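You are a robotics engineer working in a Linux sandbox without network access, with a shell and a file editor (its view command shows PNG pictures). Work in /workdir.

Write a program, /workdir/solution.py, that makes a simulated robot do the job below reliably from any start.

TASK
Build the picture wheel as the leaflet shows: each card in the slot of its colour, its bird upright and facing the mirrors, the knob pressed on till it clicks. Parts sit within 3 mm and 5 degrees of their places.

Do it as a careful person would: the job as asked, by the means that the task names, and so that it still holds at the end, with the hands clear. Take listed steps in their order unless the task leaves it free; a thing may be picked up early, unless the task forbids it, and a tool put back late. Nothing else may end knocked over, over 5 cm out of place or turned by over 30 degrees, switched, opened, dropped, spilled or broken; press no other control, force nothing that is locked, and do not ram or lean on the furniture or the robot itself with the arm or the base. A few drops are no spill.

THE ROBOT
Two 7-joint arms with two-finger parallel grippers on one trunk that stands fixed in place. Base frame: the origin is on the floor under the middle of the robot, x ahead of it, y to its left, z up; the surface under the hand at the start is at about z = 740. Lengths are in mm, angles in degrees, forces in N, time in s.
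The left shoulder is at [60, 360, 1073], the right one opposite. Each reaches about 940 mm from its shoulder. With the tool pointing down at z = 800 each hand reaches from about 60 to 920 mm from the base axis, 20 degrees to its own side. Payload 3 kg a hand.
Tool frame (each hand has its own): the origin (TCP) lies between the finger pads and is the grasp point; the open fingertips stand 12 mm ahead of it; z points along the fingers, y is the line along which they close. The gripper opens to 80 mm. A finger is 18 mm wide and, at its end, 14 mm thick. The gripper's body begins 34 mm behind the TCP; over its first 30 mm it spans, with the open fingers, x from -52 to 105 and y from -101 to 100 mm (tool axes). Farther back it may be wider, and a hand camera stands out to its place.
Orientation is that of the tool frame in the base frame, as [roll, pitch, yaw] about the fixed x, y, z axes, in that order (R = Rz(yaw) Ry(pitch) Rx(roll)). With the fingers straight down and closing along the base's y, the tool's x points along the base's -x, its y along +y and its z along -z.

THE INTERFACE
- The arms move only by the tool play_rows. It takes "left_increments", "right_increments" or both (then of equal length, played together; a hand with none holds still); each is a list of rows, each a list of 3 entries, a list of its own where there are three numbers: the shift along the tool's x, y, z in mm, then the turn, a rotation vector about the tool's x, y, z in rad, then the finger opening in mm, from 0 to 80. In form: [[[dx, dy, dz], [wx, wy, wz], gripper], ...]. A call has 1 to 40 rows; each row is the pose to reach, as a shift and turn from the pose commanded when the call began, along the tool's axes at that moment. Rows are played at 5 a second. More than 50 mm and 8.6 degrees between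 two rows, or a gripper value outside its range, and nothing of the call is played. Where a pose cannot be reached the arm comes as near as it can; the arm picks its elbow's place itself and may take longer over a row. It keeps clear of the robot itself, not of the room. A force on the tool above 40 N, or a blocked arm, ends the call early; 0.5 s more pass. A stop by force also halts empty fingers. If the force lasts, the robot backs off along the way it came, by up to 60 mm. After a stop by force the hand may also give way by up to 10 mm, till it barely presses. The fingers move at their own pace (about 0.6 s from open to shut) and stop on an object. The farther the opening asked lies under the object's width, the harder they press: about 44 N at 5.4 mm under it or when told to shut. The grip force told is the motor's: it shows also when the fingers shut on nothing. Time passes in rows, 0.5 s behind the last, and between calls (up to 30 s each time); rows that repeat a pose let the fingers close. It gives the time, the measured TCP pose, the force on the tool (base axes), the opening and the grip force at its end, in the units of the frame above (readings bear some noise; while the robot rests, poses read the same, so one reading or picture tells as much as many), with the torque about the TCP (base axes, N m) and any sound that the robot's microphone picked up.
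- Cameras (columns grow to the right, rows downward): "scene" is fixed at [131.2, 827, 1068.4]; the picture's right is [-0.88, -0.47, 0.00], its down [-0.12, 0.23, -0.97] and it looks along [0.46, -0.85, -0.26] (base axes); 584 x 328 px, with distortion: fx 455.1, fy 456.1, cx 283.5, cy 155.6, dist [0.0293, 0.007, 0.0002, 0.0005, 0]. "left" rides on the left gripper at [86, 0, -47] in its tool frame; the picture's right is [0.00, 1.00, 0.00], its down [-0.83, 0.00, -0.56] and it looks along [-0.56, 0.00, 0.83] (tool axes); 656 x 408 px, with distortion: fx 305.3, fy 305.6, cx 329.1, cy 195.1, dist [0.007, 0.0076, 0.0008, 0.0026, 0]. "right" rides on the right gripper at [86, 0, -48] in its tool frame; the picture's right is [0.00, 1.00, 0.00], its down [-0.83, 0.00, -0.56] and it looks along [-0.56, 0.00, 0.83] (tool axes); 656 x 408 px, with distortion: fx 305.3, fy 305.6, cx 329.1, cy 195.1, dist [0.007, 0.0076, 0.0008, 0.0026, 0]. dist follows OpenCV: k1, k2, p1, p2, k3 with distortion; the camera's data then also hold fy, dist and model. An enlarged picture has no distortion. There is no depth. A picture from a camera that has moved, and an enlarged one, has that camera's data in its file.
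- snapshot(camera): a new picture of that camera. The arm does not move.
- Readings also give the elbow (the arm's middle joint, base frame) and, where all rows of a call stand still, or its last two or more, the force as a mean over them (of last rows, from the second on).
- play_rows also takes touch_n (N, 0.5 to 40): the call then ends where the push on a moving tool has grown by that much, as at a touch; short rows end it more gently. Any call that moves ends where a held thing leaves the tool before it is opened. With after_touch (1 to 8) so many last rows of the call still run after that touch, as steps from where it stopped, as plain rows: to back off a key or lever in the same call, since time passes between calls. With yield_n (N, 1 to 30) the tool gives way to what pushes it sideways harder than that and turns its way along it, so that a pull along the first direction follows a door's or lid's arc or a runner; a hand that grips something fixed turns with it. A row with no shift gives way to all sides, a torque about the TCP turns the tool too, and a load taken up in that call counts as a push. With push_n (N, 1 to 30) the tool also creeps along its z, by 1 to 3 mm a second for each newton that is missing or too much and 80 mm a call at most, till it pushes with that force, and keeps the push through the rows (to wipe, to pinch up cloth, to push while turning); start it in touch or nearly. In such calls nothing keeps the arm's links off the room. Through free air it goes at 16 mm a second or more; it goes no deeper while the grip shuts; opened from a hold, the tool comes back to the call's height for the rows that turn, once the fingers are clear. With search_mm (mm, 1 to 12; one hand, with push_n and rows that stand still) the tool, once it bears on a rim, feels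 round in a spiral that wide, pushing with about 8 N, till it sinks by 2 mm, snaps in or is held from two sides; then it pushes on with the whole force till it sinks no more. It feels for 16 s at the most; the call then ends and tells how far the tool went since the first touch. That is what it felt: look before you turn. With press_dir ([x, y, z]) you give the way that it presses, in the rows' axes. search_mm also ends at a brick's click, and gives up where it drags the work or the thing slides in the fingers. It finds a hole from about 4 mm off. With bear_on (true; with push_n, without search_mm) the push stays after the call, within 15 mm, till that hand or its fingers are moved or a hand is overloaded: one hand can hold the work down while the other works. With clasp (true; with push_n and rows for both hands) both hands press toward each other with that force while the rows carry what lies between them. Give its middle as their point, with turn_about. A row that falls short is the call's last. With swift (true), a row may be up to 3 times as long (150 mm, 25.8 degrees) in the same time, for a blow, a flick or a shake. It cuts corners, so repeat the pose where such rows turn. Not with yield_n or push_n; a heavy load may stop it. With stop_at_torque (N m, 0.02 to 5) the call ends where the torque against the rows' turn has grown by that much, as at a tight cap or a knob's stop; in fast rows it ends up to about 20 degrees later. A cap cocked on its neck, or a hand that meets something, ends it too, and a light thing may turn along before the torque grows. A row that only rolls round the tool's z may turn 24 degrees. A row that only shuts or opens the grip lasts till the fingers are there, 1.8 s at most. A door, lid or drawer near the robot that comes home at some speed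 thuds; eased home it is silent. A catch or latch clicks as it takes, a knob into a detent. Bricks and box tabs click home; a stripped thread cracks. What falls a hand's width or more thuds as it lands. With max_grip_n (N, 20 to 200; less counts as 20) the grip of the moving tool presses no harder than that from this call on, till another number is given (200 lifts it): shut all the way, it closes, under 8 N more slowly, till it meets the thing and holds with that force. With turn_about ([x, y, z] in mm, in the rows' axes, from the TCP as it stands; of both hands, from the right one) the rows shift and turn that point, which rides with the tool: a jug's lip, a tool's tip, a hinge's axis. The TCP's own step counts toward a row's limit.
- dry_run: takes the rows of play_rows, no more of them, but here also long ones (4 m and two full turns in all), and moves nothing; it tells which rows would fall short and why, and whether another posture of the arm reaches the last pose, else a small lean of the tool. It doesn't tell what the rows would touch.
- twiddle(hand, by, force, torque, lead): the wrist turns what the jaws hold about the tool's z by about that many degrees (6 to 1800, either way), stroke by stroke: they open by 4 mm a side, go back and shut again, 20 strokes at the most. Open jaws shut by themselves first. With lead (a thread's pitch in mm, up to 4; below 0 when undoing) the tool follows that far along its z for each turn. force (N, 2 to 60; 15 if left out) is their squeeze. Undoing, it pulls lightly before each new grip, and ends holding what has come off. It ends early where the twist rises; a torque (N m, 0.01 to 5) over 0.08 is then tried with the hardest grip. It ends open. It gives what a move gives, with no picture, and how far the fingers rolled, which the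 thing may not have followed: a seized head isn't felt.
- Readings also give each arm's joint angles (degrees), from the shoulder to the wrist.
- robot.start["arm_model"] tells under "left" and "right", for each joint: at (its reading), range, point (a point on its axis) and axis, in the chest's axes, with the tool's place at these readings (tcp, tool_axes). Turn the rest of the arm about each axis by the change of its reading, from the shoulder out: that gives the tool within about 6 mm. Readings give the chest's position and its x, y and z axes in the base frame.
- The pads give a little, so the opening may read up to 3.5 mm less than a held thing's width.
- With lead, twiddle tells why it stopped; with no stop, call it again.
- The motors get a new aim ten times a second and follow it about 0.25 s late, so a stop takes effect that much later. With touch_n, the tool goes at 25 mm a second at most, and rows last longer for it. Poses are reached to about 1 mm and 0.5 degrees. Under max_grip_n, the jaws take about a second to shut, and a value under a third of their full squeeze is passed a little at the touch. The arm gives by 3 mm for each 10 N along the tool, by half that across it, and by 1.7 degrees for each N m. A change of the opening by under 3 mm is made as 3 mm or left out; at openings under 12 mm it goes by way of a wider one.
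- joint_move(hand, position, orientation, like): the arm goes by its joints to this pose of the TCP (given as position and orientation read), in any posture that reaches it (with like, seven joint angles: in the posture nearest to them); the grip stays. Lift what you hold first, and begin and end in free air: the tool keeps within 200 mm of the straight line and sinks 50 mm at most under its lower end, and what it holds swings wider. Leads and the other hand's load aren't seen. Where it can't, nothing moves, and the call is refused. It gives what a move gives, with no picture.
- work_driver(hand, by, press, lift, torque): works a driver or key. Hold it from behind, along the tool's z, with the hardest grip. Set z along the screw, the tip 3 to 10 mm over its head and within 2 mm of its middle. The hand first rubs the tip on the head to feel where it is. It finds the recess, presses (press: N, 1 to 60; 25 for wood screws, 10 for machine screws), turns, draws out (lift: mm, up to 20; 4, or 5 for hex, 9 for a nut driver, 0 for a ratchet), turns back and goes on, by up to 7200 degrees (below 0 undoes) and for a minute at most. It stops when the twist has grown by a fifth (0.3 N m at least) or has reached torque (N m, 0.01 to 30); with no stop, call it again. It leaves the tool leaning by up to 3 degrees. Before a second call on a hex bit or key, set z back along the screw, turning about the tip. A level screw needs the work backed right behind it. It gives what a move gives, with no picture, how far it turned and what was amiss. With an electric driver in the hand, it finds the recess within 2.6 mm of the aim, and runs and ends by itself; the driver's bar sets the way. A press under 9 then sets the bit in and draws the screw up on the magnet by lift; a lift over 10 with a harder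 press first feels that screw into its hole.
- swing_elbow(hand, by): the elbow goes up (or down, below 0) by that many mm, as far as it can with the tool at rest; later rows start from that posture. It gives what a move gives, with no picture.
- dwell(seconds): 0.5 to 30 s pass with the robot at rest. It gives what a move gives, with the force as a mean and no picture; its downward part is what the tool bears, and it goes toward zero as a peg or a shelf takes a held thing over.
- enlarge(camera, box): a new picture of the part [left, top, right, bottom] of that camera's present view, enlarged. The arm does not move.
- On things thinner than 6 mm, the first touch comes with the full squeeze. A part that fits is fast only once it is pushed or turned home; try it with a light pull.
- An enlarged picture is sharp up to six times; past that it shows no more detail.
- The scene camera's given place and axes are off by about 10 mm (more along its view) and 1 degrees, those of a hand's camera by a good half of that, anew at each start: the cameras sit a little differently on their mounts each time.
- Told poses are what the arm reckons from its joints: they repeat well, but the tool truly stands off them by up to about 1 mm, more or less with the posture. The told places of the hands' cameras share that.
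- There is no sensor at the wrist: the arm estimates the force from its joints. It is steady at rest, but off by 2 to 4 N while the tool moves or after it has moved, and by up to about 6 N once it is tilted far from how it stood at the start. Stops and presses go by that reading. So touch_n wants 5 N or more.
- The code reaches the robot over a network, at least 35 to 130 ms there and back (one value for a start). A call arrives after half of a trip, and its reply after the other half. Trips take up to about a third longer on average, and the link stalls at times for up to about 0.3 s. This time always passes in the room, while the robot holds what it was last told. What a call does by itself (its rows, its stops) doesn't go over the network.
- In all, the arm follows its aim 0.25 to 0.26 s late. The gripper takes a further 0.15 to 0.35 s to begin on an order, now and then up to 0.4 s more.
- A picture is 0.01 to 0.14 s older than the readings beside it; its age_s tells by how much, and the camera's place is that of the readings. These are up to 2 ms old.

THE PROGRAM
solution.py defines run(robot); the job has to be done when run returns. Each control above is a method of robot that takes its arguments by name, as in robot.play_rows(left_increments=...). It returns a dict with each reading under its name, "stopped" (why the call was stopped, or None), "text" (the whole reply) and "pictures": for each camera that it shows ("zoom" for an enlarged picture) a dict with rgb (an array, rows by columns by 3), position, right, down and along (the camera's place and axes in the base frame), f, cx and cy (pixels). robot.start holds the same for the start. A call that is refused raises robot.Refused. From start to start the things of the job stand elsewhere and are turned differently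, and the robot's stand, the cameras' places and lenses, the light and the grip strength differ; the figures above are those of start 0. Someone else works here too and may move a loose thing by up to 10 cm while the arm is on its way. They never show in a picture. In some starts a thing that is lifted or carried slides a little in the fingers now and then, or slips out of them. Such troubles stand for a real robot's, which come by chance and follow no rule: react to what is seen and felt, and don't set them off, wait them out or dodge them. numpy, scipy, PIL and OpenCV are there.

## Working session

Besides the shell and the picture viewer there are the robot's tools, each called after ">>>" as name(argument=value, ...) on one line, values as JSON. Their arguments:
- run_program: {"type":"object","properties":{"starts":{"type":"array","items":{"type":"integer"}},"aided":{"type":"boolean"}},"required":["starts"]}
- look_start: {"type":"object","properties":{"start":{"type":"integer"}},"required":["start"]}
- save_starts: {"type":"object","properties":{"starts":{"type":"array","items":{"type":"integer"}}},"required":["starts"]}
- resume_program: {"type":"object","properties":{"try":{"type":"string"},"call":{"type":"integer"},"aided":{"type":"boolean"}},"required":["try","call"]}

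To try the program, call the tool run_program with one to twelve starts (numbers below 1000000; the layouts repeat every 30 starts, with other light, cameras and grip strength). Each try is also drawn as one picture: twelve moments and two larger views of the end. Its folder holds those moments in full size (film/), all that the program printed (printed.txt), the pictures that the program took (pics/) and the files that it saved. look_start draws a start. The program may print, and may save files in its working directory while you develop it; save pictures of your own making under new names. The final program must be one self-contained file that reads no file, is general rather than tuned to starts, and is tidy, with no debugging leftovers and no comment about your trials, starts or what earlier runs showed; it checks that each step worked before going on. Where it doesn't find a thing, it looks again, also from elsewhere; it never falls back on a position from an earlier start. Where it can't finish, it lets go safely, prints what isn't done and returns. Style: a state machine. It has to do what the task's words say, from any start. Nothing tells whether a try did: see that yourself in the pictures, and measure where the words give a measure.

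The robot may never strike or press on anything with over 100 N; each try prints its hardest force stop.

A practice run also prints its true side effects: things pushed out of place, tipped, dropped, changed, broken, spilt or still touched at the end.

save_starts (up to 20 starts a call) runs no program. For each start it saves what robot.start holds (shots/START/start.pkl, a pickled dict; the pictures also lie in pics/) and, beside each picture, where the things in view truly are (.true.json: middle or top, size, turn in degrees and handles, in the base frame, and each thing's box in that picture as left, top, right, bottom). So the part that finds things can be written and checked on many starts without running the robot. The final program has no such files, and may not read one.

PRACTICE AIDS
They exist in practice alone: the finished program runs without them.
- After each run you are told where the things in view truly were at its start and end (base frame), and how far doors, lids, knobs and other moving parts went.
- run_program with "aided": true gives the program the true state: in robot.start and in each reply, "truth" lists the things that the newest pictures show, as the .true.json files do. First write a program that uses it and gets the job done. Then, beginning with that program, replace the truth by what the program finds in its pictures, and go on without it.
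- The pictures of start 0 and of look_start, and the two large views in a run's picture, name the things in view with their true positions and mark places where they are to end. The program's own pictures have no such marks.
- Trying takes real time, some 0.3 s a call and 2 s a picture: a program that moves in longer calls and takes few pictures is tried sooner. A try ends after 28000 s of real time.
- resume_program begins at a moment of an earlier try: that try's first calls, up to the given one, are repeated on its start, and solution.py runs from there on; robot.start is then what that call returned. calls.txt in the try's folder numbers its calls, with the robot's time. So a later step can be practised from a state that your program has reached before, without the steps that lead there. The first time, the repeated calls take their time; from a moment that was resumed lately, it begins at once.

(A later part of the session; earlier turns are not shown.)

```bash
cd /workdir && sed -n 331,650p src/h_job.py
```

```text
        name, hand, scene = self.name, self.hand, self.scene
        slack = (0.7, 4, 4, 8, 0.7, 0.7) if name in COLOURS else (4, 4, 4, 0, 0, 0) if name == "knob" else (3, 3, 4, 3, 3, 1.5)
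        part = Body(MODELS[name], hand.load, slack)
        among = scene.bodies(but="foot") if wheel is not None else scene.bodies()
        for reach in (6, 1.5):
            fit(views, [part] + [wheel] * (wheel is not None), reach, among, loose=[0.1] + [1.0] * (len(views) - 1), rounds=5)
        if part.quality < GOOD:
            raise Trouble(f"the {name} does not lie in the fingers as it should")
        moved = gap(part.pose, hand.load)
        hand.hold = inverse(hand.tool) @ part.pose
        if wheel is not None:
            self.wheel_lost = wheel.quality < GOOD
            if self.wheel_lost:
                raise Trouble("the wheel is not where it was")
            moved = max(moved, gap(wheel.pose, scene.at["foot"]))
            scene.at["foot"] = wheel.pose
        return moved

    def inspect_knob(self):
        """Finds the hole of the knob in the fingers; unless it can face down, the other hand takes over."""
        hand = self.hand
        if self.hole_seen and angle(hand.hold[:3, 2], -Z) > 2 * MOST_LEAN:
            return self.hand_over
        self.hole_seen = False
        show = carry(self.scene.at["foot"], Z * 215) + Y * 40 * hand.side
        for pitch in (65, 0):
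            self.travel(hand, pose(show, tool_axes(-90 * hand.side, pitch)))
            views = [hand.look(hand.load[:3, 3], EXTENT["knob"] + 4), self.watch(hand.load[:3, 3], EXTENT["knob"] + 4)]
            self.refit_load(views)
            if any(self.note_hole(view, hand.load[:3, 3]) for view in views[::-1]):
                hand.hold = inverse(hand.tool) @ self.scene.at.pop("knob")
                return self.aim if angle(hand.hold[:3, 2], -Z) < MOST_LEAN else self.hand_over
        return self.hand_over

    def takeovers(self):
        """Poses of the free hand on the part, in the frame of the hand that has it, each with its cost."""
        hold, steps = self.hand.hold, range(-60, 61, 10)
        for about_y, about_x, spin in itertools.product(steps, steps, (90, -90)):
            axes = turn(Y, about_y) @ turn(X, 180 + about_x) @ turn(Z, spin)
            lean = angle(axes[:, 2], -hold[:3, 2])
            cost = self.hole_seen * (lean / 2 if lean < MOST_LEAN - 4 else 35 - lean / 10)
            yield pose(hold[:3, 3], axes) @ pose(-Z * GRASPS["knob"][0]), cost + np.hypot(about_y, about_x) / 15

    def best_meeting(self):
        """Poses of both tools, leaning toward each other, in which they can hold the part together."""
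        giver, taker = self.hand, self.other
        tips, palm = cloud(fingers(giver.width), pose()), cloud(PALM, pose())
        jaws = fingers(GRASPS[self.name][2])
        best, least = None, np.inf
        for grasp, cost in sorted(self.takeovers(), key=lambda each: each[1]):
            if cost >= least:
                break
            on_way = [grasp @ pose(-Z * back) for back in (0, 12, 25)]
            if any(min(clearance(jaws, at, tips) + 5, clearance(jaws + PALM, at, palm), clearance(PALM, at, tips)) < 6 for at in on_way):
                continue
            level = align(Z - grasp[:3, 2], Y * taker.side)
            for spin in range(0, 360, 15):
                axes = turn(Y, spin) @ level
                tool = pose(MEETING + Z * self.scene.table - axes @ giver.hold[:3, 3], axes)
                total = cost + sum(hand.strain(at) + max(0, abs(hand.roll(at)) - 95) / 4 + max(0, angle(at[:3, 2], -Z) - 70) / 10
                                   for hand, at in ((giver, tool), (taker, tool @ grasp)))
                if total < least:
                    best, least = (tool, grasp), total
        if best is None:
            raise Trouble(f"the {self.name} cannot be handed over")
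        return best

    def hand_over(self):
        """Passes the part to the other hand, in which it lies another way round."""
        name, giver, taker = self.name, self.hand, self.other
        self.tries[name] += 1
        if self.tries[name] >= MOST_TRIES:
            return self.give_up
        tool, grasp = self.best_meeting()
        hold = inverse(grasp) @ giver.hold
        self.travel(giver, tool)
        self.refit_load([giver.look(middle_of(name, giver.load), EXTENT[name] + 6)])
        self.scene.at[name] = giver.load
        try:
            self.take(taker, hold, 2 * APPROACH)
        except Trouble:
            self.scene.at.pop(name)
            taker.let_go()
            raise
        self.hand, self.other = taker, giver
        giver.let_go(2 * APPROACH)
        return self.inspect_knob

    def free_spot(self, radius):
        """A place on the bare table with nothing round it."""
        hand, scene = self.hand, self.scene
        point = scene.at["foot"][:3, 3] + Y * hand.side * 230
        view = self.overlook(hand, point)
        bare, _, places = from_above(view, stain("table", view.rgb), scene.table, 3.0)
        space = 3.0 * cv2.distanceTransform((cv2.blur(bare, (3, 3)) > 0.7).astype(np.uint8), cv2.DIST_L2, 5)
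        score = np.minimum(space, radius) - 0.03 * np.linalg.norm(places - point, axis=-1)
        score -= np.maximum(0, 200 - hand.side * (places[..., 1] - scene.at["foot"][1, 3])) + np.maximum(0, np.abs(places[..., 0] - 540) - 170)
        return places[np.unravel_index(np.argmax(score), score.shape)]

    def set_down(self):
        """Puts the part on the bare table."""
        name, hand, scene = self.name, self.hand, self.scene
        spot = self.free_spot(EXTENT[name] + 50)
        axes = tool_axes(-70 * hand.side) if name == "knob" else align(hand.load[:3, 2], Z) @ hand.tool[:3, :3]
        tool = pose(spot - axes @ hand.hold[:3, 3], axes)
        tool = shifted(tool, Z * (scene.table - lowest(hand.shapes(), tool)))
        self.travel(hand, shifted(tool, Z * 15))
        hand.lower(shifted(tool, -Z * 1.0), touch=6, step=2.5)
        scene.at[name] = hand.load
        hand.let_go()
        return self.locate

    # ------------------------------------------------------------ states: putting a part on

    def mounting_pose(self):
        """The tool's pose that has the part at its seat."""
        name, hand, seat = self.name, self.hand, self.scene.seat(self.name)
        if name in COLOURS:
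            return seat @ inverse(hand.hold)
        if name == "platter":
            yaws = [(FIRST_SLOT + 45 * k, 15 * abs(k)) for k in range(-4, 4)]
        else:
            yaws = [(bearing_of(seat[:3, 0]) + yaw, 0) for yaw in range(0, 360, 45 if name == "drum" else 5)]
        tools = [(pose(seat[:3, 3], turn(Z, yaw)) @ inverse(hand.hold), cost) for yaw, cost in yaws]
        return min(tools, key=lambda each: each[1] + 0.05 * abs(wrap(yaw_of(each[0]))) + 9 * hand.strain(each[0]))[0]

    def entry(self):
        """How far above its seat the part begins to go on."""
        return SLOT_DEPTH if self.name in COLOURS else TIP_HEIGHT + UNDERSIDE.get(self.name, 0) - SEAT[self.name]

    def aim(self):
        """Holds the part over its place, and measures both together with the two cameras."""
        name, hand, scene = self.name, self.hand, self.scene
        for _ in range(3):
            self.travel(hand, self.raised(hand, shifted(self.mounting_pose(), Z * (self.entry() + 8))))
            middle = middle_of(name, hand.load)
            if name in COLOURS:
                point, radius = (middle + scene.seat(name)[:3, 3]) / 2 + Z * 10, 80
            else:
                point, radius = carry(scene.at["foot"], Z * (95 if name == "platter" else 120)), 100 if name == "platter" else 70
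            views = [hand.look(middle if name == "platter" else point, radius if name in COLOURS else EXTENT[name] + 25), self.watch(point, radius)]
            if name == "platter":
                views.append(self.watch(point, radius, 140 if scene.at["foot"][0, 3] < 520 else 45))
            if self.refit_load(views, scene.wheel(1.2)) < 4:
                return self.insert
        raise Trouble(f"the {name} does not keep still over its place")

    def insert(self):
        name, hand, scene = self.name, self.hand, self.scene
        seated = self.mounting_pose()
        hover = shifted(seated, Z * (self.entry() + 3))
        floor = carry(scene.at["foot"], Z * (TIP_HEIGHT - 29))[2]
        goal = shifted(seated, Z * (-0.7 if name in COLOURS else max(0.0, floor - seated[2, 3])))
        self.on_wheel = True
        if gap(hand.tool, hover) > 15 and hand.lower(shifted(hover, Z * 5), step=5) > 3:
            raise Trouble(f"something is in the way of the {name}")
        hand.settle(hover)
        hand.clicked = self.other.clicked = False
        allowed = 4.5 if name == "knob" else 3.5
        if hand.lower(goal, step=2 if name in COLOURS else 3) > allowed and (name not in COLOURS or self.tries[name] > 0):
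            hand.feel_in(9)
        if hand.tool[2, 3] - goal[2, 3] > allowed:
            hand.move(shifted(hover, Z * 8), step=3)
            raise Trouble(f"the {name} did not go in")
        hand.let_go()
        return self.press if name == "knob" and not hand.clicked else self.check

    def press(self):
        """Presses the knob home with the tips of the shut fingers."""
        hand = self.hand
        top = pose(carry(self.scene.seat("knob"), Z * 24), tool_axes(yaw_of(hand.tool)))
        self.travel(hand, shifted(top, Z * 25))
        hand.grip(1, 20)
        hand.settle(shifted(top, Z * 8), within=0.7)
        hand.lower(top, step=2)
        for force in (14, 22, 30):
            if not hand.clicked:
                hand.stay(10, push_n=force)
        if not hand.clicked:
            hand.move(shifted(hand.tool, -Z * 12), step=1, touch_n=7)
        hand.move(shifted(top, Z * 25), step=8)
        return self.check

    def check(self):
        name, hand, scene = self.name, self.hand, self.scene
        point = middle_of(name, scene.seat(name))
        yaw = bearing_of(-scene.seat(name)[:3, 0]) if name in COLOURS else 0
        yaws = sorted((yaw + 45, yaw - 45, yaw + 135, yaw - 135), key=lambda each: abs(wrap(each - 70)) > 100) if name in COLOURS else (0, 50, 130)
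        radius = EXTENT[name] + (25 if name != "platter" else 8)
        views = [self.view_of(hand, point, radius, yaws, 240, 5), self.watch(point, radius)]
        scene.at.pop(name, None)
        part = scene.seated_fit(views, name)
        self.on_wheel = False
        if name == "knob" and part.quality > GOOD and not (hand.clicked or self.other.clicked):
            self.tries[name] += 1
            proud = gap(part.pose, scene.seat(name)) > 1.2
            if self.tries[name] < MOST_TRIES and (proud or self.tries[name] < 3):
                return self.press
        if not scene.is_seated(name, part):
            if part.quality < GOOD:
                raise Trouble(f"the {name} is not on the wheel")
            print(f"{name}: it does not sit right")
            self.tries[name] += 1
            scene.at[name] = part.pose
            return self.give_up if self.tries[name] >= MOST_TRIES else self.press if name == "knob" else self.grasp
        if name == "platter":
            scene.at["foot"] = pose(scene.at["foot"][:3, 3], turn(Z, bearing_of(part.pose[:3, 0])))
        scene.set_built(scene.built + [name])
        return self.next_step

    # ------------------------------------------------------------ states: the wheel as a whole

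    def twist_drum(self, by, back):
        """Takes the drum by its collar, turns it, and turns it back by a little."""
        hand = self.right
        collar = pose(carry(self.scene.at["foot"], Z * (SEAT["drum"] + 66)), tool_axes(80 - by / 2))
        hand.opening = 40.0
        self.travel(hand, shifted(collar, Z * 25))
        hand.settle(shifted(collar, Z * 20), within=0.7)
        if hand.lower(collar) > 2.5:
            raise Trouble("the fingers met something on their way to the drum's collar")
        hand.grip(0, 20)
        start = hand.tool
        hand.move(*[pose(start[:3, 3], turn(Z, each) @ start[:3, :3]) for each in (by / 2, by, by - back)], rest=1)
        hand.let_go()

    def turn_wheel(self):
        """Brings the next slot round to where the hand can serve it and the three after it."""
        scene = self.scene
        self.find(self.right, "foot")
        by = wrap(FIRST_SLOT - bearing_of(-scene.seat(self.name)[:3, 0]) - 10) + 10
        self.twist_drum(by + 4 * np.sign(by), 4 * np.sign(by))
        scene.at["foot"] = scene.at["foot"] @ pose(axes=turn(Z, by))
        self.find(self.right, "foot")
        return self.next_step

    def straighten(self, colour):
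        """Sets a card that leans in its slot upright, by a pinch at its top."""
        hand = self.right
        tool = min((self.scene.seat(colour) @ pose(Z * 55, tool_axes(yaw)) for yaw in (90, -90)), key=lambda at: abs(hand.roll(at)))
        hand.opening = 22.0
        self.travel(hand, shifted(tool, Z * 20))
        hand.settle(shifted(tool, Z * 14))
        if hand.lower(tool, step=3) > 2.5:
            raise Trouble(f"the fingers met something on their way to the {colour} card")
        hand.grip(0, 20)
        hand.let_go()

    def review(self):
        """Looks over all that is built; what is amiss is put right or done again."""
        scene = self.scene
        point = carry(scene.at["foot"], Z * 75)
        views = [self.look_from(self.right, at, point, 95) for at in self.vantages(self.right, point, (170, 80, -10, 35, 125), 280, 0)[:3]]
        views.append(self.watch(point, 85))
        self.wheel_lost = fit(views, [scene.wheel(1.5)], 4, scene.bodies(but="foot"), loose=0.6).quality < GOOD
        if self.wheel_lost:
            self.reviewed.clear()
            raise Trouble("the wheel is not where it was")
        mends = []
        for name in [each for each in scene.built if each not in ("bearing", "platter")]:
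            part = scene.seated_fit(views, name)
            skew = wrap(bearing_of(part.pose[:3, 0]) - bearing_of(scene.seat(name)[:3, 0]), 45)
            if not scene.is_seated(name, part):
                print(f"{name}: it is no longer in its place")
                scene.set_built([each for each in scene.built if each != name])
                self.on_wheel = True
                self.tries[name] += 1
                self.reviewed.clear()
                return self.next_step if self.tries[name] < MOST_TRIES else self.give_up
            if name in COLOURS and angle(part.pose[:3, 2], Z) > 3:
                mends.append((name, self.straighten, (name,)))
            elif name == "drum" and abs(skew) > 2.6 and "knob" not in scene.built:
                mends.append((name, self.twist_drum, (-skew, 0)))
        mends = [mend for mend in mends if self.tries[mend[0]] < MOST_TRIES - 2]
        for name, mend, arguments in mends:
            self.tries[name] += 1
            mend(*arguments)
        return self.review if mends else self.next_step

    # ------------------------------------------------------------ states: when it goes wrong, and the end

    def recover(self):
        hand, scene = self.hand, self.scene
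        if not self.calibrated:
            return self.survey
        if not hand.part and hand.opening == 0:
            if self.name not in scene.at and self.name not in scene.built:
                scene.at[self.name] = pose(hand.tool[:3, 3] * (1, 1, 0) + Z * (scene.table + BOARD))
                self.on_wheel = np.linalg.norm((hand.tool - scene.at["foot"])[:2, 3]) < 110
            hand.let_go()
        if self.wheel_lost:
            self.park(hand)
            self.find(self.other, "foot")
            self.wheel_lost = False
        if hand.part:
            return self.inspect_knob if hand.part == "knob" else self.aim
        return self.next_step

    def give_up(self):
        if self.hand.part:
            self.set_down()
        return self.finish

    def finish(self):
        for hand in (self.right, self.left):
            self.park(hand)
        return self.report

    def report(self):
        undone = [name for name in ORDER if name not in self.scene.built]
        print("Not done: " + ", ".join(undone) if undone else "The picture wheel is built.")


def run(robot):
    Job(robot).run()
```

```bash
cd /workdir && cat dev/ed.py dev/hooks.py dev/build.py dev/sum.py
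```

```text
J,E,F,H,S,A,C,M=('/workdir/src/'+n for n in ('h_job.py','e_find.py','d_fit.py','f_hand.py','g_scene.py','a_head.py','c_parts.py','b_models.py'))
K='/workdir/dev/hooks.py'
def sub(path, old, new):
    s=open(path).read()
    assert s.count(old)==1, (path, old[:70], s.count(old))
    open(path,'w').write(s.replace(old,new))
def cut(path, start, end, new):
    s=open(path).read(); assert s.count(start)==1,(start,s.count(start)); a=s.index(start); b=s.index(end,a+1)
    open(path,'w').write(s[:a]+new+s[b:])


# ================= dev hooks (not part of the final program)
import pickle as _pk, time as _time, traceback as _tb
np.set_printoptions(precision=1, suppress=True, linewidth=200)
_TN = {'foot': 'walnut wheel foot', 'bearing': 'brass bearing', 'platter': 'slotted platter', 'drum': 'mirror drum', 'knob': 'ball knob'}
_LOG, _TRUTH, _OUT = [], {}, []
def _say(*a):
    _OUT.append(' '.join(str(x) for x in a))
    if globals().get('_LIVE'): print(_OUT[-1])
class _Rec:
    def __init__(s, r): s.r, s.start, s.Refused, s.clock = r, r.start, r.Refused, 0; _LOG.append(('start', {}, r.start))
    def __getattr__(s, m):
        def call(**kw):
            try: rep = getattr(s.r, m)(**kw)
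            except s.Refused as e:
                _LOG.append((m, kw, str(e))); _say('  REFUSED', e); raise
            lite = dict(rep)
            if 'pictures' in rep: lite['pictures'] = {k: {a: b for a, b in p.items() if a != 'rgb'} for k, p in rep['pictures'].items()}
            _LOG.append((m, kw, lite)); s.clock = rep.get('clock', s.clock)
            for t in rep.get('truth') or []: _TRUTH[t['name']] = (t, len(_LOG) - 1)
            if m != 'enlarge':
                extra = [l for l in rep['text'].split('\n') if not l.startswith(('left_', 'right_', 'chest', 'clock', 'stops so far')) and 'joints allow' not in l and l.strip()]
                if extra:
                    h = 'left' if 'left_increments' in kw else 'right'
                    _say('  #%d' % (len(_LOG) - 1), h, rep.get(h + '_position'), 'F', rep.get(h + '_wrist_force'), 'w', rep.get(h + '_grip_width'), ' | '.join(extra)[:200])
            return rep
        return call
def _vs(name, at):
    t, n = _TRUTH.get(_TN.get(name, name + ' bird card'), (None, 0))
    if t is None or n < len(_LOG) - 3: return ''
    mid = {'foot': 59.5, 'bearing': 0, 'platter': 14, 'drum': 31, 'knob': 0}.get(name, 26)
    per = {'platter': 360, 'drum': 45}.get(name, 360); off = {'platter': 90, 'drum': 0}.get(name, -90)
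    yaw = '' if name in ('foot', 'bearing', 'knob') else 'dyaw %.1f' % wrap(bearing_of(at[:3, 0]) - t['yaw'] - off, per)
    return 'ERR %s tilt %.0f/%s %s' % (carry(at, Z * mid) - t['centre'], angle(at[:3, 2], Z), t['tilt'], yaw)
def _wrap(cls, m, after):
    f = getattr(cls, m)
    def g(s, *a, **k):
        r = f(s, *a, **k); after(s, r, *a, **k); return r
    setattr(cls, m, g)
_wrap(Job, 'measure', lambda s, r, hand, name, rough: _say('  measure', name, r, s.scene.at[name][:3, 3] if r else rough[:3, 3], _vs(name, s.scene.at[name]) if r else '', 'q %.2f' % _LASTFIT[0][0].quality))
def _rel(s):
    a, b = _TRUTH.get(_TN.get(s.name, s.name + ' bird card')), _TRUTH.get(_TN['foot'])
    if not a or not b: return ''
    mid = {'bearing': 0, 'platter': 14, 'drum': 31, 'knob': 0}.get(s.name, 26)
    return 'REL %s' % (carry(s.hand.load, Z * mid) - a[0]['centre'] - carry(s.scene.at['foot'], Z * 59.5) + b[0]['centre'])
_wrap(Job, 'refit_load', lambda s, r, *a, **k: _say('  load moved %.1f' % r, 'hold', s.hand.hold[:3, 3], 'lean %.1f' % angle(s.hand.hold[:3, 2], -Z), _rel(s), 'q', [round(float(b.quality), 2) for b in _LASTFIT[0]]))
_wrap(Scene, 'seated_fit', lambda s, r, views, name: _say('  at seat', name, 'q %.2f' % r.quality, 'off', (inverse(s.seat(name)) @ r.pose)[:3, 3], 'lean %.1f' % angle(r.pose[:3, 2], Z), 'yaw %.1f' % wrap(bearing_of(r.pose[:3, 0]) - bearing_of(s.seat(name)[:3, 0]), 45), _vs(name, r.pose)))
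_wrap(Job, 'calibrate', lambda s, r, hand: _say('  calibrated', hand.name, hand.eye[:3, 3], s.scene.at['foot'][:3, 3], _vs('foot', s.scene.at['foot']), 'q %.2f' % _LASTFIT[0][0].quality))
_wrap(Job, 'best_grasp', lambda s, r: _say('  grasp at', r[:3, 3], 'yaw %.0f' % yaw_of(r), 'lean %.0f' % angle(r[:3, 2], -Z)))
_wrap(Job, 'best_meeting', lambda s, r: _say('  meeting: giver yaw %.0f lean %.0f, taker yaw %.0f lean %.0f' % (yaw_of(r[0]), angle(r[0][:3, 2], -Z), yaw_of(r[0] @ r[1]), angle((r[0] @ r[1])[:3, 2], -Z)), 'alpha %.0f -> %.0f' % (angle(s.hand.hold[:3, 2], -Z), angle(r[1][:3, 2], -s.hand.hold[:3, 2]))))
_wrap(Job, 'take', lambda s, r, hand, *a: _say('  took', hand.name, hand.width, hand.read('wrist_force'), hand.read('joint angles')))
_wrap(Job, 'straighten', lambda s, r, c: _say('  straightened', c))
_wrap(Job, 'twist_drum', lambda s, r, by, back: _say('  twisted drum %.1f' % by))
_wrap(Hand, 'lower', lambda s, r, *a, **k: _say('  lower left %.1f' % r, 'F', s.read('wrist_force')))
_wrap(Hand, 'raise_elbow', lambda s, r: _say('  elbow', s.name, _LOG[-2][2].get(s.name + '_joint angles'), '->', s.read('joint angles')))
_wrap(Hand, 'stay', lambda s, r, n, **k: 'push_n' in k and _say('  pushed', s.read('position'), s.read('wrist_force'), s.clicked))
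_LASTFIT = [None]; _FITS = []
_fit = fit
def fit(views, bodies, *a, **k):
    r = _fit(views, bodies, *a, **k); _LASTFIT[0] = bodies
    if globals().get('_LIVE'): _FITS.append((len(_LOG) - 1 - _SKEW[0], views, [Body(b.shapes, b.pose) for b in bodies], [b.quality for b in bodies], list(k.get('among', a[1] if len(a) > 1 else ())), [v.error.copy() for v in views]))
    return r
_fh = find_hole
def find_hole(view, centre):
    w, sc = _fh(view, centre); _say('  hole', w * 10, 'alpha %.0f score %.2f' % (angle(w, -Z), sc), _TRUTH.get('ball knob', ({},))[0].get('tilt')); return w, sc
_SNAPS = []; _DEFAULTS = dict(blocked=[], spot=None)
import copy as _copy
def _snap(j):
    plain = lambda o, skip: {k: v for k, v in vars(o).items() if k not in skip}
    lf = j.scene.leaflet
    return _copy.deepcopy(dict(job=plain(j, ('left', 'right', 'hand', 'other', 'scene', 'views')), hand=j.hand.name, scene=plain(j.scene, ('leaflet', 'wheel_shapes')),
        leaflet=None if lf is None else (lf.shapes[0].points, lf.pose), hands={h.name: (plain(h, ('robot', 'readings', 'mount')), vars(h.mount)) for h in (j.left, j.right)}))
def _restore(robot, d):
    j = Job.__new__(Job); readings = [robot.start]
    if not globals().get('_RESUMED_READING') is None and 'left_position' not in robot.start: readings = [_RESUMED_READING]
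    for n, (hv, mv) in d['hands'].items():
        h = Hand.__new__(Hand); vars(h).update(hv); h.robot, h.readings = robot, readings; h.shoulder = np.array([60., 360 * h.side, 1073]); h.clicked = hv.get('clicked', False); h.mount = Mount.__new__(Mount); vars(h.mount).update(mv); setattr(j, n, h)
    j.scene = Scene(); vars(j.scene).update(d['scene']); j.scene.set_built(j.scene.built)
    if d['leaflet']: j.scene.leaflet = Body([Shape(d['leaflet'][0])], d['leaflet'][1])
    vars(j).update(globals().get('_DEFAULTS', {})); vars(j).update(d['job']); j.views = []; j.hand = getattr(j, d['hand']); j.other = j.partner(j.hand)
    return j
def _state(m):
    f = getattr(Job, m)
    def g(s):
        _say('[%s %s] #%d t=%.0f' % (m, s.name, len(_LOG) - 1, s.left.robot.clock))
        _SNAPS.append((len(_LOG) - 1, m, _snap(s)))
        try: return f(s)
        except Trouble as e:
            _say('  TROUBLE', e, '#%d' % (len(_LOG) - 1), 'q', [round(float(b.quality), 2) for b in _LASTFIT[0] or []]); raise
    setattr(Job, m, g)
for _m in 'survey locate grasp inspect_card inspect_knob set_down aim insert check turn_wheel review recover give_up finish press hand_over stand_up'.split():
    if hasattr(Job, _m): _state(_m)
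_RESUMES = []
def _pick(robot):
    global _RESUME, _RESUMED_READING
    if _RESUMES: _RESUME, _RESUMED_READING, _ = min(_RESUMES, key=lambda e: abs(e[2] - robot.start['clock']))
def run(robot):
    global _JOB
    _pick(robot)
    rec = _Rec(robot); t0 = _time.process_time()
    try:
        if globals().get('_RESUME'):
            _JOB = _restore(rec, _RESUME[2]); _JOB.run(getattr(_JOB, _RESUME[1]))
        else:
            _JOB = Job(rec); _JOB.run()
    except Exception as e:
        if globals().get('_LIVE'): raise
        _say(_tb.format_exc()); print(_tb.format_exc()[-600:])
    finally:
        if not globals().get('_LIVE'):
            _pk.dump(_LOG, open('rec.pkl', 'wb')); _pk.dump(_SNAPS, open('snaps.pkl', 'wb')); open('trace.txt', 'w').write('\n'.join(_OUT) + '\n')
            print('calls', len(_LOG), 'clock', rec.clock, 'cpu %.0f' % (_time.process_time() - t0))
"""build.py [final] [RUN@CALL[@state] ...] [extra.py]"""
import sys,glob,re,pickle,base64
s=''.join(open(f).read() if i==0 else '\n'+open(f).read() for i,f in enumerate(sorted(glob.glob('/workdir/src/*.py'))))
s=re.sub(r'\n{4,}','\n\n\n',s).rstrip()+'\n'
if 'final' not in sys.argv: s+=open('/workdir/dev/hooks.py').read()
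def resume_text(run,call,state=None):
    snap=[x for x in pickle.load(open(f'/workdir/runs/{run}/snaps.pkl','rb')) if x[0]==call and state in (None,x[1])][-1]
    L=pickle.load(open(f'/workdir/runs/{run}/rec.pkl','rb'))
    last=[{k:v for k,v in e[2].items() if k.startswith(('left_','right_'))} for e in L[:call+1] if isinstance(e[2],dict) and 'left_position' in e[2]][-1]
    print('resume at',snap[:2])
    clock=[e[2]['clock'] for e in L[:call+1] if isinstance(e[2],dict) and 'clock' in e[2]][-1]
    return '\nimport base64\n_RESUMES.append(_pk.loads(base64.b64decode(%r)))\n'%base64.b64encode(pickle.dumps((snap,last,clock)))
if __name__=='__main__':
    A=sys.argv[1:]
    for a in A:
        if '@' in a:
            f=a.split('@'); s+=resume_text(f[0],int(f[1]),f[2] if len(f)>2 else None)
    for a in A:
        if a.endswith('.py'): s+=open(a).read()
    open('/workdir/solution.py','w').write(s); compile(s,'solution.py','exec'); print(len(s.split('\n')),'lines')
"""sum.py NNN : short summary of all tries of a batch (troubles, force stops, final truth check when aided)"""
import sys,glob,pickle,re,numpy as np
C='red orange yellow green teal blue purple pink'.split()
wrap=lambda d,p=360:(d+p/2)%p-p/2
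for d in sorted(glob.glob(f'/workdir/runs/{sys.argv[1]}_start*'),key=lambda x:int(x.split('start')[-1])):
    try: L=pickle.load(open(d+'/rec.pkl','rb'))
    except Exception as e: print(d,e); continue
    T={}
    for e in L:
        if isinstance(e[2],dict):
            for t in e[2].get('truth') or []: T[t['name']]=t
    o=''
    if T:
        try:
            f=np.array(T['walnut wheel foot']['centre']); py=T['slotted platter']['yaw']; w=[0,0,0]
            for k,c in enumerate(C):
                t=T[c+' bird card']; az=np.radians(py+90-45*k)
                w=np.maximum(w,[np.linalg.norm(np.array(t['centre'])-[f[0]+70*np.cos(az),f[1]+70*np.sin(az),812]),abs(wrap(t['yaw']-py+45*k)),t['tilt']])
            o='cards off %.1f yaw %.0f tilt %.0f | drum %.0f z%.0f | knob z%.0f'%(*w,wrap(T['mirror drum']['yaw']-py,45),T['mirror drum']['centre'][2],T['ball knob']['centre'][2])
        except KeyError as e: o='? %s'%e
    tr=open(d+'/trace.txt').read()
    n=lambda p:len(re.findall(p,tr))
    print('==',d.split('/')[-1],'t=%.0f'%[e[2]['clock'] for e in L if isinstance(e[2],dict) and 'clock' in e[2]][-1],o,'| elbow',n('  elbow'),'short',n('out of reach'),'feel',n('  pushed'),'setdown',n(r'\[set_down'),'str',n('straightened'),'tw',n('twisted'))
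    for l in tr.split('\n'):
        if 'TROUBLE' in l or 'REFUSED' in l or 'Error' in l or 'left the tool' in l or ('heard' in l and 'heard: snap' not in l) or 'above 40' in l or 'blocked' in l: print('   ',re.sub(r'np.float64|\s+',' ',l)[:170])
```

```bash
cd /workdir && python dev/sum.py 024; cat dev/tr.sh; cat dev/moved.py; ls runs | tail -30; ls shots/0 shots/0/pics; cat dev/replay.py
```

```text
== 024_start1 t=712 cards off 401.3 yaw 165 tilt 0 | drum 0 z817 | knob z759 | elbow 30 short 0 feel 0 setdown 0 str 0 tw 0
     TROUBLE the orange is nowhere to be seen #171 q [0.07]
     TROUBLE the orange is nowhere to be seen #198 q [0.46]
     TROUBLE the orange is nowhere to be seen #227 q [0.19]
     TROUBLE the orange is nowhere to be seen #265 q [0.49]
     TROUBLE the orange is nowhere to be seen #297 q [0.19]
     TROUBLE the orange is nowhere to be seen #327 q [0.19]
     TROUBLE the orange is nowhere to be seen #351 q [0.07]
     TROUBLE the orange is nowhere to be seen #380 q [0.19]
     TROUBLE the orange is nowhere to be seen #408 q [0.07]
     TROUBLE the orange is nowhere to be seen #441 q [0.06]
== 024_start5 t=624 cards off 0.9 yaw 0 tilt 0 | drum 1 z817 | knob z861 | elbow 6 short 0 feel 1 setdown 0 str 0 tw 1
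== 024_start6 t=644 cards off 1.3 yaw 1 tilt 0 | drum 1 z817 | knob z861 | elbow 10 short 0 feel 3 setdown 0 str 0 tw 1
== 024_start7 t=702 cards off 1.5 yaw 1 tilt 0 | drum 0 z817 | knob z861 | elbow 7 short 0 feel 2 setdown 0 str 1 tw 2
     TROUBLE the yellow did not go in #190 q [0.9, 0.89]
== 024_start9 t=905 cards off 300.4 yaw 167 tilt 0 | drum 13 z777 | knob z759 | elbow 14 short 0 feel 0 setdown 0 str 0 tw 0
     TROUBLE the bearing is nowhere to be seen #80 q [0.62]
     TROUBLE the bearing is nowhere to be seen #132 q [0.2]
     TROUBLE the bearing is nowhere to be seen #182 q [0.15]
     TROUBLE the bearing is nowhere to be seen #226 q [0.51]
     TROUBLE the bearing is nowhere to be seen #278 q [0.13]
     TROUBLE the bearing is nowhere to be seen #332 q [0.12]
     TROUBLE the bearing is nowhere to be seen #376 q [0.57]
     TROUBLE the bearing is nowhere to be seen #422 q [0.62]
     TROUBLE the bearing is nowhere to be seen #474 q [0.15]
     TROUBLE the bearing is nowhere to be seen #522 q [0.54]
== 024_start10 t=282 cards off 503.9 yaw 159 tilt 0 | drum 0 z817 | knob z751 | elbow 4 short 20 feel 0 setdown 1 str 0 tw 0
     TROUBLE the right camera could not be calibrated #19 q [0.49]
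     TROUBLE the right hand did not get where it should #151 q [0.87]
     TROUBLE the right hand did not get where it should #153 q [0.87]
     TROUBLE the right hand did not get where it should #155 q [0.87]
     TROUBLE the right hand did not get where it should #157 q [0.87]
     TROUBLE the right hand did not get where it should #159 q [0.87]
     TROUBLE the right hand did not get where it should #161 q [0.87]
     TROUBLE the right hand did not get where it should #163 q [0.87]
     TROUBLE the right hand did not get where it should #165 q [0.87]
     TROUBLE the right hand did not get where it should #167 q [0.87]
     TROUBLE the right hand did not get where it should #169 q [0.87]
== 024_start11 t=633 cards off 2.0 yaw 1 tilt 0 | drum 0 z817 | knob z861 | elbow 7 short 0 feel 2 setdown 0 str 2 tw 1
== 024_start12 t=784 cards off 1.2 yaw 1 tilt 0 | drum -1 z817 | knob z861 | elbow 8 short 0 feel 2 setdown 0 str 1 tw 2
     TROUBLE the fingers met something on their way to the knob #404 q [0.98]
     TROUBLE the fingers met something on their way to the knob #422 q [0.95]
== 024_start14 t=227 cards off 303.2 yaw 161 tilt 0 | drum -15 z771 | knob z751 | elbow 0 short 18 feel 0 setdown 0 str 0 tw 0
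     TROUBLE the drum is not where it was #97 q [0.02]
     TROUBLE the right hand did not get where it should #107 q [0.88]
     TROUBLE the right hand did not get where it should #111 q [0.89]
     TROUBLE the right hand did not get where it should #115 q [0.88]
     TROUBLE the right hand did not get where it should #119 q [0.88]
     TROUBLE the right hand did not get where it should #123 q [0.9]
     TROUBLE the right hand did not get where it should #127 q [0.88]
     TROUBLE the right hand did not get where it should #131 q [0.89]
     TROUBLE the right hand did not get where it should #135 q [0.88]
     TROUBLE the right hand did not get where it should #139 q [0.89]
== 024_start19 t=692 cards off 1.3 yaw 1 tilt 0 | drum 2 z817 | knob z861 | elbow 3 short 0 feel 2 setdown 0 str 1 tw 1
     TROUBLE the orange is not where it was #168 q [0.35]
     TROUBLE the orange is not where it was #174 q [0.3]
== 024_start26 t=617 cards off 2.0 yaw 1 tilt 0 | drum 1 z817 | knob z751 | elbow 6 short 22 feel 0 setdown 1 str 1 tw 1
     TROUBLE the right hand did not get where it should #384 q [0.9]
     TROUBLE the right hand did not get where it should #388 q [0.9]
     TROUBLE the right hand did not get where it should #392 q [0.9]
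     TROUBLE the right hand did not get where it should #396 q [0.9]
     TROUBLE the right hand did not get where it should #400 q [0.9]
     TROUBLE the right hand did not get where it should #404 q [0.9]
     TROUBLE the right hand did not get where it should #408 q [0.9]
     TROUBLE the right hand did not get where it should #412 q [0.9]
     TROUBLE the right hand did not get where it should #416 q [0.9]
     TROUBLE the right hand did not get where it should #424 q [0.9]
     TROUBLE the right hand did not get where it should #426 q [0.9]
== 024_start27 t=923 cards off 448.4 yaw 68 tilt 6 | drum 0 z817 | knob z751 | elbow 12 short 3 feel 0 setdown 0 str 0 tw 1
     REFUSED it found no way there; nothing moved
     TROUBLE the orange is nowhere to be seen #161 q [0.0]
     TROUBLE the orange is nowhere to be seen #173 q [0.57]
     TROUBLE the orange is nowhere to be seen #187 q [0.67]
     TROUBLE the orange is nowhere to be seen #199 q [0.07]
     TROUBLE the orange is nowhere to be seen #211 q [0.07]
     TROUBLE the teal is nowhere to be seen #343 q [0.18]
     TROUBLE the teal is nowhere to be seen #365 q [0.16]
     TROUBLE the teal is nowhere to be seen #397 q [0.17]
     TROUBLE the teal is nowhere to be seen #423 q [0.16]
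     TROUBLE the teal is nowhere to be seen #453 q [0.2]
     TROUBLE the teal is nowhere to be seen #469 q [0.19]
     TROUBLE the teal is nowhere to be seen #493 q [0.17]
     TROUBLE the teal is nowhere to be seen #527 q [0.16]
     TROUBLE the teal is nowhere to be seen #549 q [0.17]
     TROUBLE the teal is nowhere to be seen #571 q [0.17]
#!/bin/bash
# tr.sh RUN [grep pattern]
sed -E 's/the force on the tool changed by as much as was asked.*/TOUCH/; s/np.float64\(([0-9.]+)\)/\1/g; s/ +/ /g; s/tilt //g' /workdir/runs/$1/trace.txt | cut -c1-${W:-200}
"""moved.py NNN..: things that moved while no hand was near them, slides and slip-outs"""
import sys,glob,pickle,json,numpy as np
for n in sys.argv[1:]:
  for d in sorted(glob.glob(f'/workdir/runs/{n}_start*'),key=lambda x:int(x.split('start')[-1])):
    L=pickle.load(open(d+'/rec.pkl','rb')); first={}; near=set(); out=[]
    for i,(m,kw,r) in enumerate(L):
        if not isinstance(r,dict): continue
        for t in r.get('truth') or []:
            c=np.array(t['centre']); k=t['name']; first.setdefault(k,c)
            if 'left_position' in r and min(np.linalg.norm(c-r[h+'_position']) for h in ('left','right'))<35 and 'foot' not in k: near.add(k)
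            if k not in near and np.linalg.norm(c-first[k])>12: out.append(f'#{i} {k} {first[k]}->{c}'); near.add(k)
        if 'left the tool' in r.get('text',''): out.append(f'#{i} SLIP {r["left_position" if "left_increments" in kw else "right_position"]}')
    if out: print(d.split('/')[-1],*out)
013_start18
014_start18
015_start0
015_start14
015_start19
015_start26
015_start27
015_start3
015_start4
015_start8
016_start8
017_start8
018_start8
019_start4
020_start8
021_start4
022_start0
023_start3
024_start1
024_start10
024_start11
024_start12
024_start14
024_start19
024_start26
024_start27
024_start5
024_start6
024_start7
024_start9
shots/0:
pics
start.pkl

shots/0/pics:
000_left.json
000_left.png
000_left.true.json
000_right.json
000_right.png
000_right.true.json
000_scene.json
000_scene.png
000_scene.true.json
"""replay.py RUN [calls..] [own]: feeds a recorded run's replies to the present code, state by state from the recorded snapshots."""
import sys,pickle,glob,os,copy
import numpy as np, cv2
sys.path.insert(0,'/workdir/dev')
class End(BaseException): pass
def load(run,own=False):
    import build
    G={'_LIVE':True,'__name__':'sol','_SKEW':[0]}
    exec(compile(open(f'{run}/solution.py').read() if own else build.s,'solution.py','exec'),G)
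    if not own: G['Hand'].reach=lambda s,*t,**k: s.move(*t)
    return G
def replay(run,want=None,own=False,G=None,recal=True,states=None):
    L=pickle.load(open(f'{run}/rec.pkl','rb')); G=G or load(run,own); S=pickle.load(open(f'{run}/snaps.pkl','rb'))
    fs=sorted(glob.glob(f'{run}/pics/*_zoom.png'),key=lambda f:int(os.path.basename(f).split('_')[0]))
    fs=fs[len(fs)-sum(1 for e in L if e[0]=='enlarge' and not isinstance(e[2],str)):]
    moved=lambda e: isinstance(e[2],dict) and 'left_position' in e[2] and e[0]!='enlarge'
    class R:
        class Refused(Exception): pass
        start=L[0][2]; n=0; extra=0; hi=0
        def __getattr__(s,m):
            def call(**kw):
                if m=='dry_run' and L[min(s.n+1,len(L)-1)][0]!='dry_run': return {'text':''}
                if m!='enlarge' and (s.n>=s.hi or L[s.n+1][0]!=m or ('left_increments' in kw)!=('left_increments' in L[s.n+1][1])):
                    s.extra+=1
                    if s.extra>8: print('diverged at',s.n); raise End
                    G['_SKEW'][0]+=1
                    return dict([e[2] for e in L[:s.n+1] if moved(e)][-1],stopped=None)
                s.extra=0
                while m=='enlarge' and s.n<s.hi and L[s.n+1][0]!='enlarge':
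                    s.n+=1; G['_SKEW'][0]-=1
                    if moved(L[s.n]): G['_JOB'].left.readings[0]=L[s.n][2]
                s.n+=1
                if s.n>s.hi or m=='enlarge' and kw['camera']!=L[s.n][1]['camera']: print('diverged (camera) at',s.n); raise End
                rep=L[s.n][2]
                if isinstance(rep,str): raise s.Refused(rep)
                rep=dict(rep)
                if m=='enlarge':
                    k=sum(1 for e in L[:s.n] if e[0]=='enlarge' and not isinstance(e[2],str))
                    rep['pictures']={'zoom':dict(rep['pictures']['zoom'],rgb=cv2.imread(fs[k])[...,::-1].copy())}
                return rep
            return call
    mounts=None
    for i,(n,state,snap) in enumerate(S):
        hi=S[i+1][0] if i+1<len(S) else len(L)-1
        if hi==n or not hasattr(G['Job'],state): continue
        if want and not any(n<c<=hi for c in want): continue
        if states and state not in states: continue
        r=R(); r.n,r.hi=n,hi; G['_SKEW'][0]=0; rec=G['_Rec'](r); G['_LOG'][:]=L[:n+1]
        for k,e in enumerate(L[:n+1]):
            for t in (e[2].get('truth') or [] if isinstance(e[2],dict) else []): G['_TRUTH'][t['name']]=(t,k)
        j=G['_JOB']=G['_restore'](rec,copy.deepcopy(snap)); j.left.readings[0]=[e[2] for e in L[:n+1] if moved(e)][-1]
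        if mounts:
            for h in (j.left,j.right): vars(h.mount).update(mounts[h.name])
        try: getattr(j,state)()
        except (End,G['Trouble']): pass
        if state=='survey' and recal and getattr(j,'calibrated',0): mounts={h.name:dict(vars(h.mount)) for h in (j.left,j.right)}
    return G
def draw(G,entry):
    n,views,bodies,q,among,errs=entry; out=[]
    for view,er in zip(views,errs):
        view.error=er; im=np.clip(view.rgb,0,255).astype(np.uint8).copy()
        for b in bodies:
            S=G['outline'](view,b,[o for o in bodies if o is not b]+among)
            if not S: continue
            off,w=G['match_edges'](view,S,3); tol=max(1.3,.2*view.scale(b.place))
            for p,o,ww in zip(np.vstack([s[2] for s in S]),off,w):
                cv2.circle(im,(int(p[0]*16),int(p[1]*16)),22,(0,255,0) if abs(o)<tol and ww>.15 else (255,0,255),-1,cv2.LINE_AA,4)
        cv2.putText(im,'#%d q %s'%(n,np.round(q,2)),(5,20),0,.6,(255,255,0),2); out.append(cv2.resize(im,(656,408)))
    return out
def sheet(ims,path='/workdir/tmp/a.png',cols=3,scale=1.):
    cols=min(cols,len(ims)); ims=ims+[np.zeros_like(ims[0])]*(-len(ims)%cols)
    W=np.vstack([np.hstack(ims[k:k+cols]) for k in range(0,len(ims),cols)])
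    cv2.imwrite(path,cv2.resize(W,None,fx=scale,fy=scale,interpolation=cv2.INTER_AREA)[...,::-1])
if __name__=='__main__':
    run=sys.argv[1]; calls=[int(a) for a in sys.argv[2:] if a.isdigit()]
    G=replay(run,calls,own='own' in sys.argv)
    ims=[]
    for c in calls:
        e=[f for f in G['_FITS'] if f[0]==c]
        if e: ims+=draw(G,e[-1])
    if ims: sheet(ims,scale=.8)
```

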